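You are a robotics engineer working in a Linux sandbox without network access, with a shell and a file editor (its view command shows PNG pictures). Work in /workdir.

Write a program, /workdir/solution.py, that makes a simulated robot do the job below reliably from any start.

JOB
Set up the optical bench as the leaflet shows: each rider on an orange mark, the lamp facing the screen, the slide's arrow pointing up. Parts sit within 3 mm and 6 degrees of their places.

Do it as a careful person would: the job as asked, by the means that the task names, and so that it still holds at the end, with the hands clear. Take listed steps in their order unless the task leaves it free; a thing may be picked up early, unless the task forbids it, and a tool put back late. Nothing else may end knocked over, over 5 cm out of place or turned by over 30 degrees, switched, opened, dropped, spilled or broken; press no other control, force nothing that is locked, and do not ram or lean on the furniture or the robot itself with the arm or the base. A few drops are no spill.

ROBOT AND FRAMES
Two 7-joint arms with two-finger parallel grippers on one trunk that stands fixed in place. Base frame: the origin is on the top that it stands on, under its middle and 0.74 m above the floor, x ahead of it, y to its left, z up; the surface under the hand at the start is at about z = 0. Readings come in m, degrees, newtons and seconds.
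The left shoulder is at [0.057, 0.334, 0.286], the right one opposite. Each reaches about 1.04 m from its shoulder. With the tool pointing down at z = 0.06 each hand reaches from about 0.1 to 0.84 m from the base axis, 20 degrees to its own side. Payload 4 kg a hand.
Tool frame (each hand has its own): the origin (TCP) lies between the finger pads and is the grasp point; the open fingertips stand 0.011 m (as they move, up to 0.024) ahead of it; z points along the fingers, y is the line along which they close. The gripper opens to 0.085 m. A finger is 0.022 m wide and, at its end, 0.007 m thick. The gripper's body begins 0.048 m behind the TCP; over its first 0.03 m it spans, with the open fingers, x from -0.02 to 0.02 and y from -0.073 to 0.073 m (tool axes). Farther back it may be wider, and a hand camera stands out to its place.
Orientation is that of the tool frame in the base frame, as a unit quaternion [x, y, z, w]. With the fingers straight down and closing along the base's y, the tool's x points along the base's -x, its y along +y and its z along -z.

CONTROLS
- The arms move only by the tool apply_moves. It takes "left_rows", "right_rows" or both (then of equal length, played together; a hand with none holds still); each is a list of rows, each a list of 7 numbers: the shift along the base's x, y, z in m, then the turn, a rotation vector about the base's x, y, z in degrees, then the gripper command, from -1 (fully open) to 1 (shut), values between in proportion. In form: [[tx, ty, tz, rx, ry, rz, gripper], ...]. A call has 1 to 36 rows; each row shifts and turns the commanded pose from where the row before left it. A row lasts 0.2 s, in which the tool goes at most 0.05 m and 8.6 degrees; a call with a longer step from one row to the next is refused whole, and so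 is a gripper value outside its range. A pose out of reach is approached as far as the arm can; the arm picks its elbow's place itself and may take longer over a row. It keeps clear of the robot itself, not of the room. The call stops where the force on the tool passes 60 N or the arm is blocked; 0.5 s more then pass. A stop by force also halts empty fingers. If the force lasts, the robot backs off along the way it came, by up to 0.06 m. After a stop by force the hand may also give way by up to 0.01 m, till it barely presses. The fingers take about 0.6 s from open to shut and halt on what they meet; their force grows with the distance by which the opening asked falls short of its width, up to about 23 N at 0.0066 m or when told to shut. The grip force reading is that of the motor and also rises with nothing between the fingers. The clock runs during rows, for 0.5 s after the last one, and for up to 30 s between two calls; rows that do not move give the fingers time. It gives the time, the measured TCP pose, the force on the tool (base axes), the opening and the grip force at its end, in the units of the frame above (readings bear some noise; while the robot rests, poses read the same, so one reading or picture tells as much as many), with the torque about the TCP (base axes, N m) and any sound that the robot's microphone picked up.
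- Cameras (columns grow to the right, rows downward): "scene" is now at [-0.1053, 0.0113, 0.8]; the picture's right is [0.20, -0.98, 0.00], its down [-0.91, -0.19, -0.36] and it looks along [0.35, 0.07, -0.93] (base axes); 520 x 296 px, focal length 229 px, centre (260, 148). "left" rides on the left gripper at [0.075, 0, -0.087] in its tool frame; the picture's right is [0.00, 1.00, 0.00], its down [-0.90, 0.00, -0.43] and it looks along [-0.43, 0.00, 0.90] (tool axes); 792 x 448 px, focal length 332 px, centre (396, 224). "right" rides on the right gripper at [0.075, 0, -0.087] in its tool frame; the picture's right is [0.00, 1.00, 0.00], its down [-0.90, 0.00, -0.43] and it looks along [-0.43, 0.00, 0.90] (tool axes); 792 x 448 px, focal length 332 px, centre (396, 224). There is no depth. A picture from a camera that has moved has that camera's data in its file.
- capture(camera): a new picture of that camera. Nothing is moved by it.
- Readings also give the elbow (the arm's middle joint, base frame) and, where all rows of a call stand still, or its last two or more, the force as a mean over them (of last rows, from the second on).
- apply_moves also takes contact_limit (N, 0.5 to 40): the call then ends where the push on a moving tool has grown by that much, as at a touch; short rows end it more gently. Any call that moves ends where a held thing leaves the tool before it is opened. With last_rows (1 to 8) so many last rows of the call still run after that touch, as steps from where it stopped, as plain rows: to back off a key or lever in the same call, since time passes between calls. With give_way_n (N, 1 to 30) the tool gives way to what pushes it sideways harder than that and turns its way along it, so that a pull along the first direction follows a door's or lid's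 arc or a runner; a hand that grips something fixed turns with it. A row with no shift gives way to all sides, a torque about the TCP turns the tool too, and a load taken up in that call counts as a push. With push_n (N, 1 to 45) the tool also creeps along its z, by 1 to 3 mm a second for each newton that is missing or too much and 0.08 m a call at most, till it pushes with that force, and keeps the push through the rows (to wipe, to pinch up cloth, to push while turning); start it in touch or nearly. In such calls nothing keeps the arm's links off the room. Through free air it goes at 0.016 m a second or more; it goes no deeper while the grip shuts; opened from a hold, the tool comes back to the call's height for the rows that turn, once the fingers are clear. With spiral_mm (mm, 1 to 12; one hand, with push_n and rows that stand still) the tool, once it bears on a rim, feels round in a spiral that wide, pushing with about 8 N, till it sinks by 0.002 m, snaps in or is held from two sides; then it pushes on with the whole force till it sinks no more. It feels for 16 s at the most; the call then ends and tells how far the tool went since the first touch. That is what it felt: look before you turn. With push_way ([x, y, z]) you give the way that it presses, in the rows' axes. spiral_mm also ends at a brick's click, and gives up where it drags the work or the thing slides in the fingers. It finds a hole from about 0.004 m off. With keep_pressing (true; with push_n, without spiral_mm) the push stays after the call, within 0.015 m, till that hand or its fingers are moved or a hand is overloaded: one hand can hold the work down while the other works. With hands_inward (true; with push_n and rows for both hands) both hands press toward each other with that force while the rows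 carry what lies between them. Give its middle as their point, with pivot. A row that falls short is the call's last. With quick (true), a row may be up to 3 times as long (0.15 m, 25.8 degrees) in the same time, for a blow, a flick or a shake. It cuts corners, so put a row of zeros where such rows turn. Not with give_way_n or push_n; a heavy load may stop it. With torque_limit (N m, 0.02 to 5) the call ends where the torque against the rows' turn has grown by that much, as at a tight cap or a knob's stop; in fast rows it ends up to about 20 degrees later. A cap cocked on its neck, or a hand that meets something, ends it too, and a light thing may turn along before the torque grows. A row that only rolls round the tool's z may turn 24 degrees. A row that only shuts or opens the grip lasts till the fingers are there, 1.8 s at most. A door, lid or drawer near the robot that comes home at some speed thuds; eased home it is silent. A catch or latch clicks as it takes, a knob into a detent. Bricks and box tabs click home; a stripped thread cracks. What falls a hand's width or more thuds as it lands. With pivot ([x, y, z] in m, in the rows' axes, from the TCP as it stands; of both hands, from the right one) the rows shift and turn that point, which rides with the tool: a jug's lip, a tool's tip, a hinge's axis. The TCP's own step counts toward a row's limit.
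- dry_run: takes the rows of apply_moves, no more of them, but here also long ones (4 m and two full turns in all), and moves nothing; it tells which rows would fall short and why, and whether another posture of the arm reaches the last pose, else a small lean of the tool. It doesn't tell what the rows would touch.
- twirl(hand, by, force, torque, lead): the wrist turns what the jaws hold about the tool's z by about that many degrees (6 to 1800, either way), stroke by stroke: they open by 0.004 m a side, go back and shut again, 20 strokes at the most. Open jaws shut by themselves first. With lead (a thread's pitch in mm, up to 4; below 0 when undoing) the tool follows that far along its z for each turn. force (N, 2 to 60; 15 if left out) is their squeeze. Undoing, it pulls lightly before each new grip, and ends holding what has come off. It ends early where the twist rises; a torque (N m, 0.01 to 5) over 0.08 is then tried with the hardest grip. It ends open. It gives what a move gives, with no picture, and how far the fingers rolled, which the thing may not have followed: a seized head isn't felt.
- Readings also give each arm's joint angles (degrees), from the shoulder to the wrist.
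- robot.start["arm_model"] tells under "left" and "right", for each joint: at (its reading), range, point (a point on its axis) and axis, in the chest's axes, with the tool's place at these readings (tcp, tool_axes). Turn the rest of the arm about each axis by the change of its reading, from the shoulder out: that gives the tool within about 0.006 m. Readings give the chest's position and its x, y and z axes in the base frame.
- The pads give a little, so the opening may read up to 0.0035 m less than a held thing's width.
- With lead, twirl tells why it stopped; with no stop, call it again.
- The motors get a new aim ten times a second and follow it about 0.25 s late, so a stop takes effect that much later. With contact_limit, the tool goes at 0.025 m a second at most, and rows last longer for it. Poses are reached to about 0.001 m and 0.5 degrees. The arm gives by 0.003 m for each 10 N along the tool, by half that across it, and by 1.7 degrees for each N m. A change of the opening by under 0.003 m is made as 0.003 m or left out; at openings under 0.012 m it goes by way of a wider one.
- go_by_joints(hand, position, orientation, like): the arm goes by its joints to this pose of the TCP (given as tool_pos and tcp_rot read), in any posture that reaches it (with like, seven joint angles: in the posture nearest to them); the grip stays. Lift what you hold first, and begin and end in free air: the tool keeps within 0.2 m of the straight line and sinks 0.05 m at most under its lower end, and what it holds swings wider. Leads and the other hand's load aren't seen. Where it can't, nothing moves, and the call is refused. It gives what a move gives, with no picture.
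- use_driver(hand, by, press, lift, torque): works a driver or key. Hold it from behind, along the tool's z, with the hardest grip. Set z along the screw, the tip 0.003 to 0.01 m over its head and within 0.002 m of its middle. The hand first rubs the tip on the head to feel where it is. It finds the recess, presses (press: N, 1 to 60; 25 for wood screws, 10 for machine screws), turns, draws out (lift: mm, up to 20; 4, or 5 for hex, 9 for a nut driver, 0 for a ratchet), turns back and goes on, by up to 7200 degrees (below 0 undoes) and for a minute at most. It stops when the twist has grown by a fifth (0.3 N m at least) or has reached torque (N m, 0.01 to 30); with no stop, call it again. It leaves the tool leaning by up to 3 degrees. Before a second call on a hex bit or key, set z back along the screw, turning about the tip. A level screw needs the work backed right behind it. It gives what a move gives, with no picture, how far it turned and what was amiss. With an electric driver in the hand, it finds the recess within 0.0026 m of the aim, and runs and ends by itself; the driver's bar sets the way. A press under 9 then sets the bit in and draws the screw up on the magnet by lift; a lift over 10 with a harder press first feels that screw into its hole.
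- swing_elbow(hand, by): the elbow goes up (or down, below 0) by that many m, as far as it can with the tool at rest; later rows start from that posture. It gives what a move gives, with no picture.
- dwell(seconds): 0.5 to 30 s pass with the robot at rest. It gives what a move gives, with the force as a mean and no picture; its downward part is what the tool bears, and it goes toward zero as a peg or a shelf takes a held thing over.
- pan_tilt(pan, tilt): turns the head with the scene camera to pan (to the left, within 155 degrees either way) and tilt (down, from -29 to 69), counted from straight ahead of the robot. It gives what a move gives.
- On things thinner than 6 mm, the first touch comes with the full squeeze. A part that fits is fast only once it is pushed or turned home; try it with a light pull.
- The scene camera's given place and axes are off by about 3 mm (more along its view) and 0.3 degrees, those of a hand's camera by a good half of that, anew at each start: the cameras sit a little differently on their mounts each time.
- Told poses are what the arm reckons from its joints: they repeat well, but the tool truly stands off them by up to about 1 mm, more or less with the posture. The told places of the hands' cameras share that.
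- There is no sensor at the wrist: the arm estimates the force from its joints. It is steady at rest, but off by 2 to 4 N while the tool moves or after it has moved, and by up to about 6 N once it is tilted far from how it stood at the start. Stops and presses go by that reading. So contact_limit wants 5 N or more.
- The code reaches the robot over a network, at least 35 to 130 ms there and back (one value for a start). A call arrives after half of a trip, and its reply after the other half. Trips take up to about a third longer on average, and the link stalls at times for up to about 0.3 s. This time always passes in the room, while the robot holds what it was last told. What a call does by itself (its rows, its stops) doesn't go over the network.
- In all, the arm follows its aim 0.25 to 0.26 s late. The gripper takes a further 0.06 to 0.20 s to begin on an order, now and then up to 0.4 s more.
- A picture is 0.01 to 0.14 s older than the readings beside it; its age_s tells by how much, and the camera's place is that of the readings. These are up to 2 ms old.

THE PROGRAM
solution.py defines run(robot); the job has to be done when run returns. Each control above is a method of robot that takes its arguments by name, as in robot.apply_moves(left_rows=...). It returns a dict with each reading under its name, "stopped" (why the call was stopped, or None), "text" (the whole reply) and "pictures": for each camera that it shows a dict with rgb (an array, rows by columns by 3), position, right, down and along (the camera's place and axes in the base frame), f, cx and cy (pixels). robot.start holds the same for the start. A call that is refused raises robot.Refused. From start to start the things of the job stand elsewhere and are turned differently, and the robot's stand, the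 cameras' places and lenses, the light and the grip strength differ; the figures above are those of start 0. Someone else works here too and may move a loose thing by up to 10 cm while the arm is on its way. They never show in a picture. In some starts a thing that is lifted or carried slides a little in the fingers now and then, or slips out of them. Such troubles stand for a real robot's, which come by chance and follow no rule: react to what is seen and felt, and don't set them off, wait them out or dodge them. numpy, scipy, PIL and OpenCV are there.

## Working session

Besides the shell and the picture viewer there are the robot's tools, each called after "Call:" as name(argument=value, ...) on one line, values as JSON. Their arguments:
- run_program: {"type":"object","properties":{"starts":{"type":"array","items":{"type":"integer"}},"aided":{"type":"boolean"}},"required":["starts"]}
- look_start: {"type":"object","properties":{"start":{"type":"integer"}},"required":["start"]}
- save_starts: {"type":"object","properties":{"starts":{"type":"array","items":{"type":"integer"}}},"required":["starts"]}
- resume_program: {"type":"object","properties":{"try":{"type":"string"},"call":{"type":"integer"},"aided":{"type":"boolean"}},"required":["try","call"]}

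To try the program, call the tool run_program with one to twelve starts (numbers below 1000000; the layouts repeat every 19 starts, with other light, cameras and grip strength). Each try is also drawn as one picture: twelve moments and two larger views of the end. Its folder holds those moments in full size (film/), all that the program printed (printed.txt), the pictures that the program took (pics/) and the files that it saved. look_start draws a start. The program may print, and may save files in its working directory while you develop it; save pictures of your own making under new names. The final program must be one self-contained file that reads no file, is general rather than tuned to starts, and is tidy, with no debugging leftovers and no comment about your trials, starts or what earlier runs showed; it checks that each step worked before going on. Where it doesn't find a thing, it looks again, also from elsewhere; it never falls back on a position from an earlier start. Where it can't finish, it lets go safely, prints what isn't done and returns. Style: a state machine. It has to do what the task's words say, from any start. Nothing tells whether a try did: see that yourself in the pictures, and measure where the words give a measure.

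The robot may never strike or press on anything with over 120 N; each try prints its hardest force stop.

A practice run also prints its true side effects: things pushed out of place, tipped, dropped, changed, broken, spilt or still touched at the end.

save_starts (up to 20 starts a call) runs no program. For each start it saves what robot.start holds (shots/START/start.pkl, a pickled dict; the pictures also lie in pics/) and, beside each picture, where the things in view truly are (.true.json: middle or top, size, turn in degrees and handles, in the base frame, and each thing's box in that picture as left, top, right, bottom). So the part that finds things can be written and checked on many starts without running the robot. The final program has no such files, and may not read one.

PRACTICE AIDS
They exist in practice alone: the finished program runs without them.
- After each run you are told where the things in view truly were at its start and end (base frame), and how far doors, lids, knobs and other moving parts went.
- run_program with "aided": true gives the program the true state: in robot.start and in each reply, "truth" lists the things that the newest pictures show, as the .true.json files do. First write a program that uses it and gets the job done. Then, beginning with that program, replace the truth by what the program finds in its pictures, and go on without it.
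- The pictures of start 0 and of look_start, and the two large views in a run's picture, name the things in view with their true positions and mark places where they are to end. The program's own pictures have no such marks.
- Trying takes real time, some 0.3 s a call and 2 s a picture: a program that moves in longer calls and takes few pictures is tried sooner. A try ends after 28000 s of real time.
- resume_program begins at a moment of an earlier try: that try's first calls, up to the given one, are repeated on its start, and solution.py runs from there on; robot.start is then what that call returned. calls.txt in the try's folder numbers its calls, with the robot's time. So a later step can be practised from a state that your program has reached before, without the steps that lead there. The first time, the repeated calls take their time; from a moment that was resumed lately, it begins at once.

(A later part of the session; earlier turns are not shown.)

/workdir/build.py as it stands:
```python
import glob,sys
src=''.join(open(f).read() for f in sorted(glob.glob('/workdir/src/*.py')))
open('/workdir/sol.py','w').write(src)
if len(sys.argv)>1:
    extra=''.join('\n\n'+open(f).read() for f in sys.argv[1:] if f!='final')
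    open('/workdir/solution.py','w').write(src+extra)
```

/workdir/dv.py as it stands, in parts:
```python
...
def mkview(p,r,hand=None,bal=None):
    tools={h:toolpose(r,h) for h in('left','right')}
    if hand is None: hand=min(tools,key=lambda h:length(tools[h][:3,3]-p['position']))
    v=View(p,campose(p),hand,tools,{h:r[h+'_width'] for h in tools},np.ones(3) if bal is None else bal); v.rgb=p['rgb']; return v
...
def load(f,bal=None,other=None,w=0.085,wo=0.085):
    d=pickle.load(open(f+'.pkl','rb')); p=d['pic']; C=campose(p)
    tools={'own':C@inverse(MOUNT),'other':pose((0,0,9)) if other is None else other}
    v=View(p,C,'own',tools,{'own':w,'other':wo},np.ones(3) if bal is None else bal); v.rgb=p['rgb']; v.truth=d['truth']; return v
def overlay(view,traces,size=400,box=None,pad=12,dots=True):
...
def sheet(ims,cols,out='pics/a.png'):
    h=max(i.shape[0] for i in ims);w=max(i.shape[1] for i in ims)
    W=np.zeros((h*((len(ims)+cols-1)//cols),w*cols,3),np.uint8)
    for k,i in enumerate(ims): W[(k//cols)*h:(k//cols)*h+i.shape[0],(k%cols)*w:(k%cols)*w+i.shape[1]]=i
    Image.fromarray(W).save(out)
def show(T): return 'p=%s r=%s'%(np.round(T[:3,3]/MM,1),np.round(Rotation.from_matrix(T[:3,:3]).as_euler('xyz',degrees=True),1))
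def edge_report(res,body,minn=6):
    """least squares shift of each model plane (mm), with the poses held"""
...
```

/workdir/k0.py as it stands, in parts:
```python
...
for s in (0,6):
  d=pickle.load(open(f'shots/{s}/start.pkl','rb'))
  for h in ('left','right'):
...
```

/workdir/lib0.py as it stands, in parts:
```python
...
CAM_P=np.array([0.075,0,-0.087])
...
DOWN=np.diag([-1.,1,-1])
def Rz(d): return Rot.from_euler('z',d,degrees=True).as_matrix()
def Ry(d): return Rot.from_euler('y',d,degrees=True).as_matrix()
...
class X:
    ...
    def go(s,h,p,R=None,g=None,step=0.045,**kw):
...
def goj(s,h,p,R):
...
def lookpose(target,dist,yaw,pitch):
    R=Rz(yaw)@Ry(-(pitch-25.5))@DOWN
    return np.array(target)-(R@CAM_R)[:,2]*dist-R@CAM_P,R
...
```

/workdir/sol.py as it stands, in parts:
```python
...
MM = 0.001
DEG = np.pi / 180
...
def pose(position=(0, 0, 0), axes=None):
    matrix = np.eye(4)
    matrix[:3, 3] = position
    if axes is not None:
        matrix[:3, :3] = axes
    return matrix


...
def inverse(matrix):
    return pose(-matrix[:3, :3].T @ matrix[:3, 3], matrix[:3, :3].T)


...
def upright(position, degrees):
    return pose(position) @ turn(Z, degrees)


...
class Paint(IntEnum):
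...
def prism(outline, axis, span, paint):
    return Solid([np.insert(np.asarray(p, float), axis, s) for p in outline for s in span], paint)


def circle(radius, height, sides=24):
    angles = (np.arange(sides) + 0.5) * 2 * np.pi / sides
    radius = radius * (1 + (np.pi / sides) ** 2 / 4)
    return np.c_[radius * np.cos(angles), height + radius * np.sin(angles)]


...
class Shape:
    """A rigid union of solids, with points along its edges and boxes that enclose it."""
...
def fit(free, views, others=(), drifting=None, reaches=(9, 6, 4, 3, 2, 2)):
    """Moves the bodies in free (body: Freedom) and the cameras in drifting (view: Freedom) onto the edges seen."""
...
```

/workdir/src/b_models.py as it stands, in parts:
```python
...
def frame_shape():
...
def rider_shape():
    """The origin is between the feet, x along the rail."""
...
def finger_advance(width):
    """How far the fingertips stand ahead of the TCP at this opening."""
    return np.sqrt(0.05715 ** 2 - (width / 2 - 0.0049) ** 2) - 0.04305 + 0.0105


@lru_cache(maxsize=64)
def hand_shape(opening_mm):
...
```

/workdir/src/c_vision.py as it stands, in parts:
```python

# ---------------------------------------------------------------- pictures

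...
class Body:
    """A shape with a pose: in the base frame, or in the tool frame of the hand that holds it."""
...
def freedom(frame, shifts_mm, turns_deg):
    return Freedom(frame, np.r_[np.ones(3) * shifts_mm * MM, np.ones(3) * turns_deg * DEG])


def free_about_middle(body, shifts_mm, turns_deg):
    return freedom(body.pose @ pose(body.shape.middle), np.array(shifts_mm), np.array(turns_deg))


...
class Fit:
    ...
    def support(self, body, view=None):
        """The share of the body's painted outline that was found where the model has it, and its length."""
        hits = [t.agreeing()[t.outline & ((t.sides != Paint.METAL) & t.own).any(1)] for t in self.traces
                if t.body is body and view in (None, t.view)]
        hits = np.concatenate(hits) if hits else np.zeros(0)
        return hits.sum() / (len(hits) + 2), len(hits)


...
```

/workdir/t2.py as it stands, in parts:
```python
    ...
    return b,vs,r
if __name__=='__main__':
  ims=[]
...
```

View /workdir/pics/a.png

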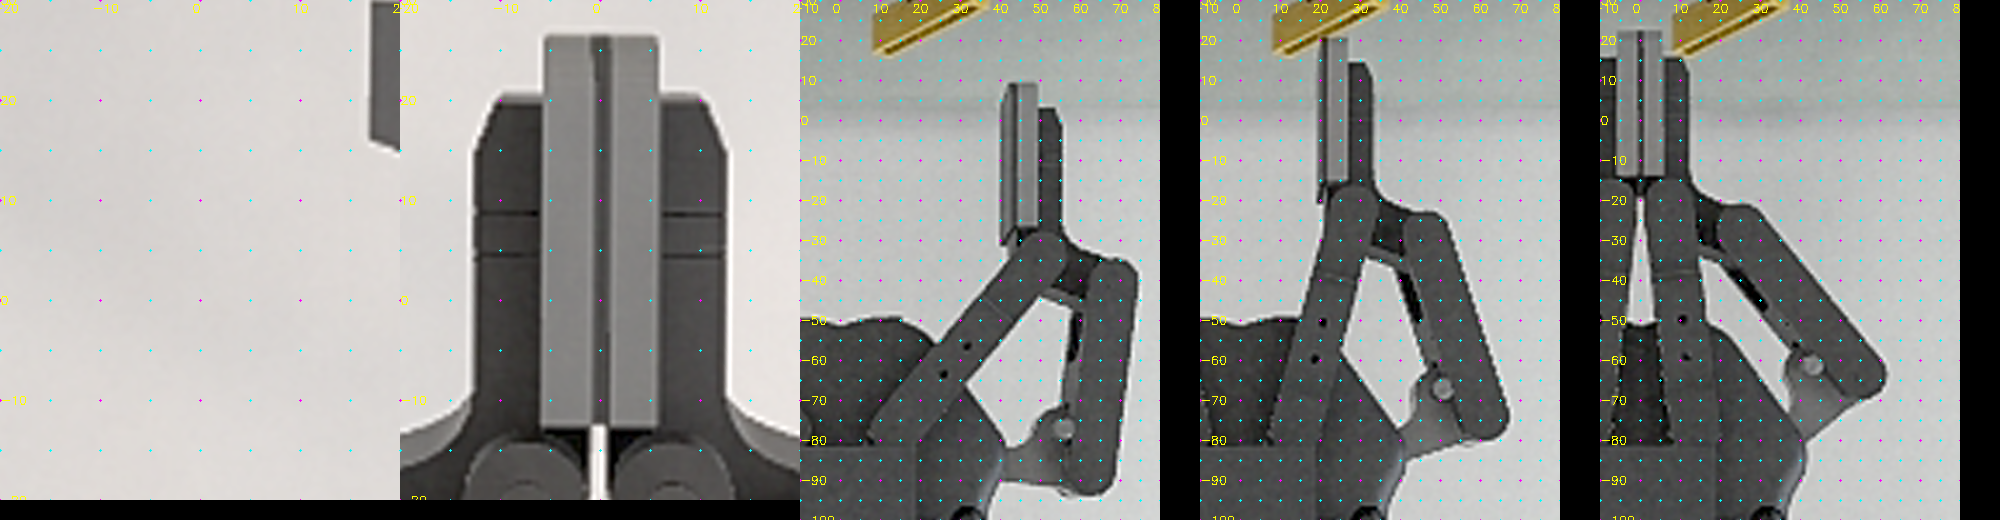

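```bash
cd /workdir && python - <<'E'
s=open('src/b_models.py').read()
a=s.index("@lru_cache(maxsize=64)")
s=s[:a]+'''def finger_solids(opening_mm):
    half, tip = opening_mm / 2, finger_advance(opening_mm * MM) / MM
    pad = [(x * across, tip - z) for across, z in ((11, 37.5), (11, 4.5), (9.7, 1.3), (6.5, 0)) for x in (-1, 1)]
    back = [(6.5, 40), (13.4, 40), (13.4, 11), (11, 6), (6.5, 6)]
    return [solid for side in (-1, 1) for solid in (
        prism(pad, 1, (side * half, side * (half + 6.5)), Paint.ROBOT),
        prism([(side * (half + y), tip - z) for y, z in back], 0, (-7.2, 7.2), Paint.ROBOT))]


@lru_cache(maxsize=256)
def hand_shape(opening_mm):
    half, tip = opening_mm / 2, finger_advance(opening_mm * MM) / MM
    swing = 0.59 - np.arctan2(half - 4.9, tip + 32.55)
    crank = (30.6 + 32 * np.cos(swing), -83 + 32 * np.sin(swing))
    knuckle, hinge = (half + 7.8, tip - 43), (half + 25.8, tip - 50)
    links = [([knuckle, hinge], 8), ([knuckle, (12.7, -76)], 19.5), ([hinge, crank], 14), ([crank, (30.6, -83)], 6)]
    solids = [prism([(side * (p[0] + y), p[1] + z) for p in ends for y, z in circle(6.3, 0, 8)], 0, (-depth, depth),
                    Paint.ROBOT) for ends, depth in links for side in (-1, 1)]
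    palm = [(y * across, z) for across, z in ((18, -48), (42, -80), (38, -110)) for y in (-1, 1)]
    return Shape(finger_solids(opening_mm) + solids + [prism(palm, 0, (-18, 18), Paint.ROBOT)])
'''
open('src/b_models.py','w').write(s)
E
python build.py; cat > t5.py <<'E'
from t2 import *
ims=[];res=[]
def calib(vs,h,w):
    b=Body('hand',Shape(finger_solids(w),1.5*MM),np.eye(4),h)
    M=inverse(vs[0].tools[h])@vs[0].camera
    links=Body('links',Shape(hand_shape(w).solids[4:]),np.eye(4),h)
    keep=[v.hands for v in vs]
    for v in vs: v.hands=[links]
    f=freedom(M,np.array([2,2,3]),0.2)
    r=fit({b:f},vs,reaches=(12,9,6,4,3,3,2,2))
    for v,k in zip(vs,keep): v.hands=k
    return b,f,r,inverse(b.pose)@M
if __name__=='__main__':
  for s in range(19):
    d=pickle.load(open(f'shots/{s}/start.pkl','rb'))
    for h in('left','right'):
        v=mkview(d['pictures'][h],d,h)
        b,f,r,M=calib([v],h,85.2)
        M0=inverse(v.tools[h])@v.camera
        res.append(np.r_[-f.step[:3]/MM,-f.step[3:]/DEG,M0[:3,3]/MM,r.support(b)[0]])
        if s in(0,6,16): ims.append(overlay(v,r.traces,400,box=(480,260,170)))
  res=np.array(res);print(res[[0,1,12,13,32,33]]);print(res.mean(0),res.std(0),res.min(0),res.max(0),sep='\n')
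  edge_report(r,b,3)
  for d,fs,t0,name,sh in((A,['rb0','rb1','rb2','rb3','rb4'],upright((0.275,0.416,0.022),-90),'rider',rider_shape()),(A,['ob3','ob4','ob5','ob2','ob0'],upright((0.259,-0.33,0.028),-90),'frame',frame_shape()),(B,['rail6','rail7','rail8','rail9'],upright((0.416,0.446,0.022),-87),'rider',rider_shape())):
    vs=[load(d+f) for f in fs]
    b,f,r,M=calib(vs,'own',85.2); print(-f.step[:3]/MM,-f.step[3:]/DEG,r.support(b))
    if d==A and name=='frame': edge_report(r,b,3)
    for v in vs: v.camera=v.tools['own']@M
    b=Body(name,sh,t0); drift={v:freedom(pose(t0[:3,3]),1,0.1) for v in vs}
    r=fit({b:free_about_middle(b,5,3)},vs,drifting=drift,reaches=(12,9,6,4,3,3,3))
    print(name,show(b.pose),show(t0),r.support(b),[f.step[:3]/MM for f in drift.values()])
  sheet(ims,3)
E
python t5.py
```

```text
[[  0.84   0.18   2.19   0.03  -0.03   0.04  74.8   -0.7  -86.5    0.82]
 [ -0.27   0.06  -0.53   0.06  -0.04   0.03  74.9    0.5  -87.     0.98]
 [  1.14   1.05  -0.6    0.04  -0.02   0.06  74.9   -0.75 -86.5    0.97]
 [ -0.24   1.45  -2.22   0.05  -0.07  -0.03  74.9    0.05 -86.8    0.99]
 [  1.76  -1.42   1.87   0.08   0.05   0.03  74.67  -0.13 -86.25   0.98]
 [ -0.48  -0.35   0.73   0.03  -0.01   0.15  75.13   0.3  -86.75   0.95]]
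[ -0.05   0.47  -0.78   0.03  -0.     0.02  75.05   0.01 -86.61   0.93]
[1.39 1.05 1.9  0.03 0.05 0.06 0.38 0.43 0.28 0.1 ]
[ -2.6   -1.74  -5.5   -0.04  -0.09  -0.12  74.4   -0.75 -87.05   0.36]
[  3.12   3.04   3.6    0.08   0.12   0.18  75.83   0.79 -85.95   0.99]
   ROBOT x -11.0>-10.7; x 11.0>11.1; y -42.6>-42.6; y -49.1>-49.1; z -27.1>-27.0; z 10.4>10.3 | oblique -0.04
   ROBOT x 7.2>6.9; y -56.0>-56.0 | oblique -0.03
   ROBOT x -11.0>-11.0; x 11.0>11.0; y 42.6>42.7; y 49.1>49.1; z -27.1>-26.9; z 10.4>10.5 | oblique -0.12
   ROBOT x 7.2>6.9; y 56.0>56.1 | oblique -0.03
[ 0.75  1.13 -0.27] [ 0.1  -0.06  0.03] (np.float64(0.974124809741248), 655)
rider p=[274.7 415.   20.7] r=[  0.1   0.  -90. ] p=[275. 416.  22.] r=[  0.   0. -90.] (np.float64(0.8768267223382046), 477) [array([-0.72, -0.12,  0.77]), array([-0.93, -0.62, -0.03]), array([0.65, 0.47, 0.02]), array([ 1.23,  0.12, -0.71]), array([-0.22,  0.18, -0.  ])]
[ 0.01  1.75 -2.04] [ 0.19 -0.04  0.02] (np.float64(0.9970238095238095), 670)
   ROBOT x -11.0>-11.0; x 11.0>11.0; y -42.6>-42.6; y -49.1>-49.2; z -27.1>-27.1; z 10.4>10.4 | oblique -0.06
   ROBOT x 7.2>7.0; y -56.0>-56.1; z 4.4>4.1 | oblique 0.10
   ROBOT x -11.0>-10.9; x 11.0>11.0; y 42.6>42.6; y 49.1>49.2; z -27.1>-27.1; z 10.4>10.3 | oblique -0.02
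   ROBOT x 7.2>7.0; y 56.0>56.1; z 4.4>4.1 | oblique 0.09
frame p=[ 258.5 -329.5   27.6] r=[ -0.2   0.1 -90.4] p=[ 259. -330.   28.] r=[  0.   0. -90.] (np.float64(0.8208955223880597), 400) [array([ 0.06,  0.51, -0.06]), array([ 0.1 , -0.81,  0.19]), array([-0.52,  0.02,  0.32]), array([ 0.38,  0.26, -0.44]), array([0., 0., 0.])]
[ 1.42 -1.21  2.62] [ 0.11  0.03 -0.07] (np.float64(0.9704641350210971), 472)
rider p=[415.2 445.8  20.5] r=[  0.4   0.2 -87.2] p=[416. 446.  22.] r=[  0.   0. -87.] (np.float64(0.7880085653104925), 465) [array([0.26, 0.14, 0.56]), array([-0.97, -0.28, -0.03]), array([0.29, 0.28, 0.03]), array([ 0.46, -0.13, -0.5 ])]
```

View /workdir/pics/a.png

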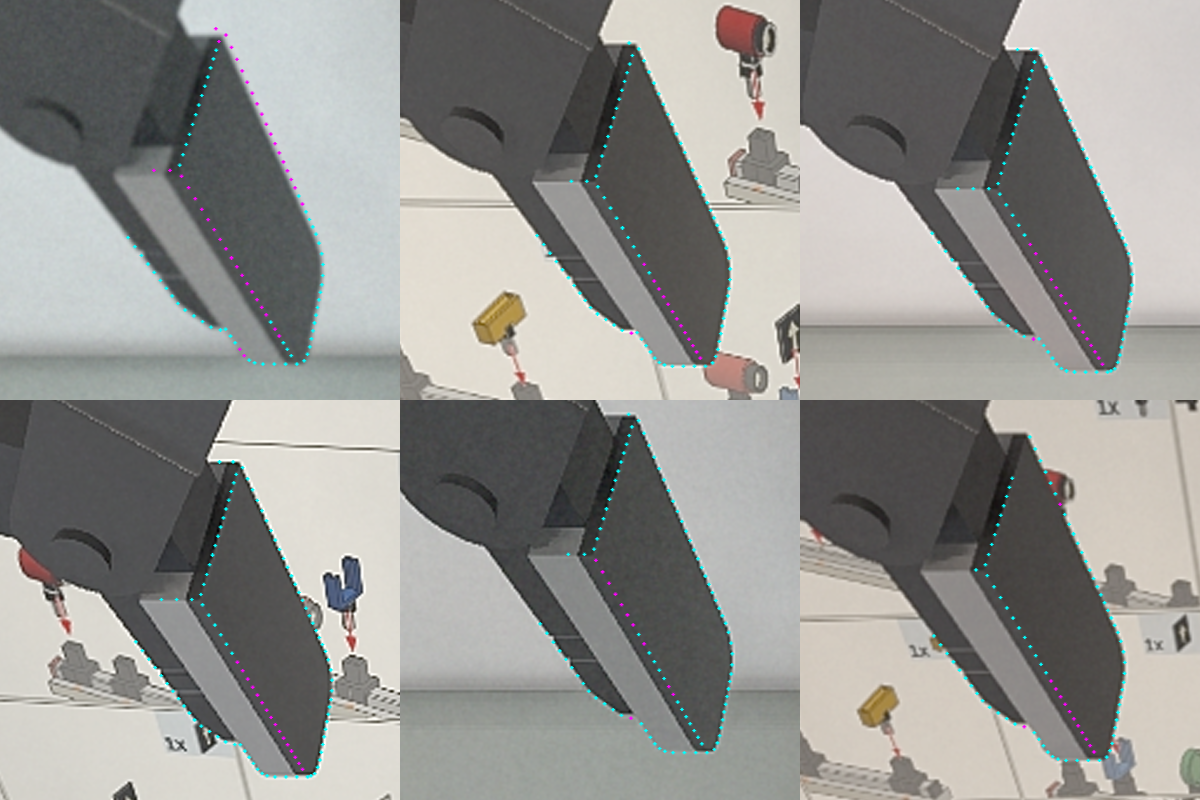

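```bash
cd /workdir && sed -i 's/return np.sqrt(0.05715 \*\* 2 - (width \/ 2 - 0.0049) \*\* 2) - 0.04305 + 0.0105/return 0.011 + 0.96 * (np.sqrt(0.05715 ** 2 - (width \/ 2 - 0.0049) ** 2) - 0.04305)/' src/b_models.py && cat > solution.py <<'E'
import sys; sys.path.insert(0,'/workdir')
from lib0 import *
def run(robot):
    x=X(robot); out=[]
    def shot(h):
        r=robot.capture(camera=h); out.append((h,r['pictures'][h],{k:v for k,v in x.last.items() if k not in('pictures',)},r.get('truth')))
    def cam(h,p,pitch,yaw=0):
        R=Rz(yaw)@Ry(-(pitch-25.5))@DOWN
        x.go(h,np.array(p)-R@CAM_P,R); shot(h)
    if x.last['left_tool_pos'][1]<0.2: x.go('left',[0.42,0.3,0.33])
    cam('right',[0.40,-0.22,0.42],22)
    cam('left',[0.40,0.22,0.42],22)
    cam('right',[0.25,-0.12,0.42],10)
    cam('right',[0.27,-0.40,0.42],12)
    cam('left',[0.25,0.12,0.42],10)
    cam('left',[0.27,0.40,0.42],12)
    shot('scene')
    if robot.start['head pan, tilt'][0] in (11.7,18.0):
        if x.goj('left',*lookpose([0,0,0.3],0.45,-135,80)): shot('left')
        if x.goj('left',*lookpose([0.4,-0.8,0.4],1.0,-90,85)): shot('left')
    pickle.dump(out,open('survey.pkl','wb'))
E
```

```text
(no output)
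```

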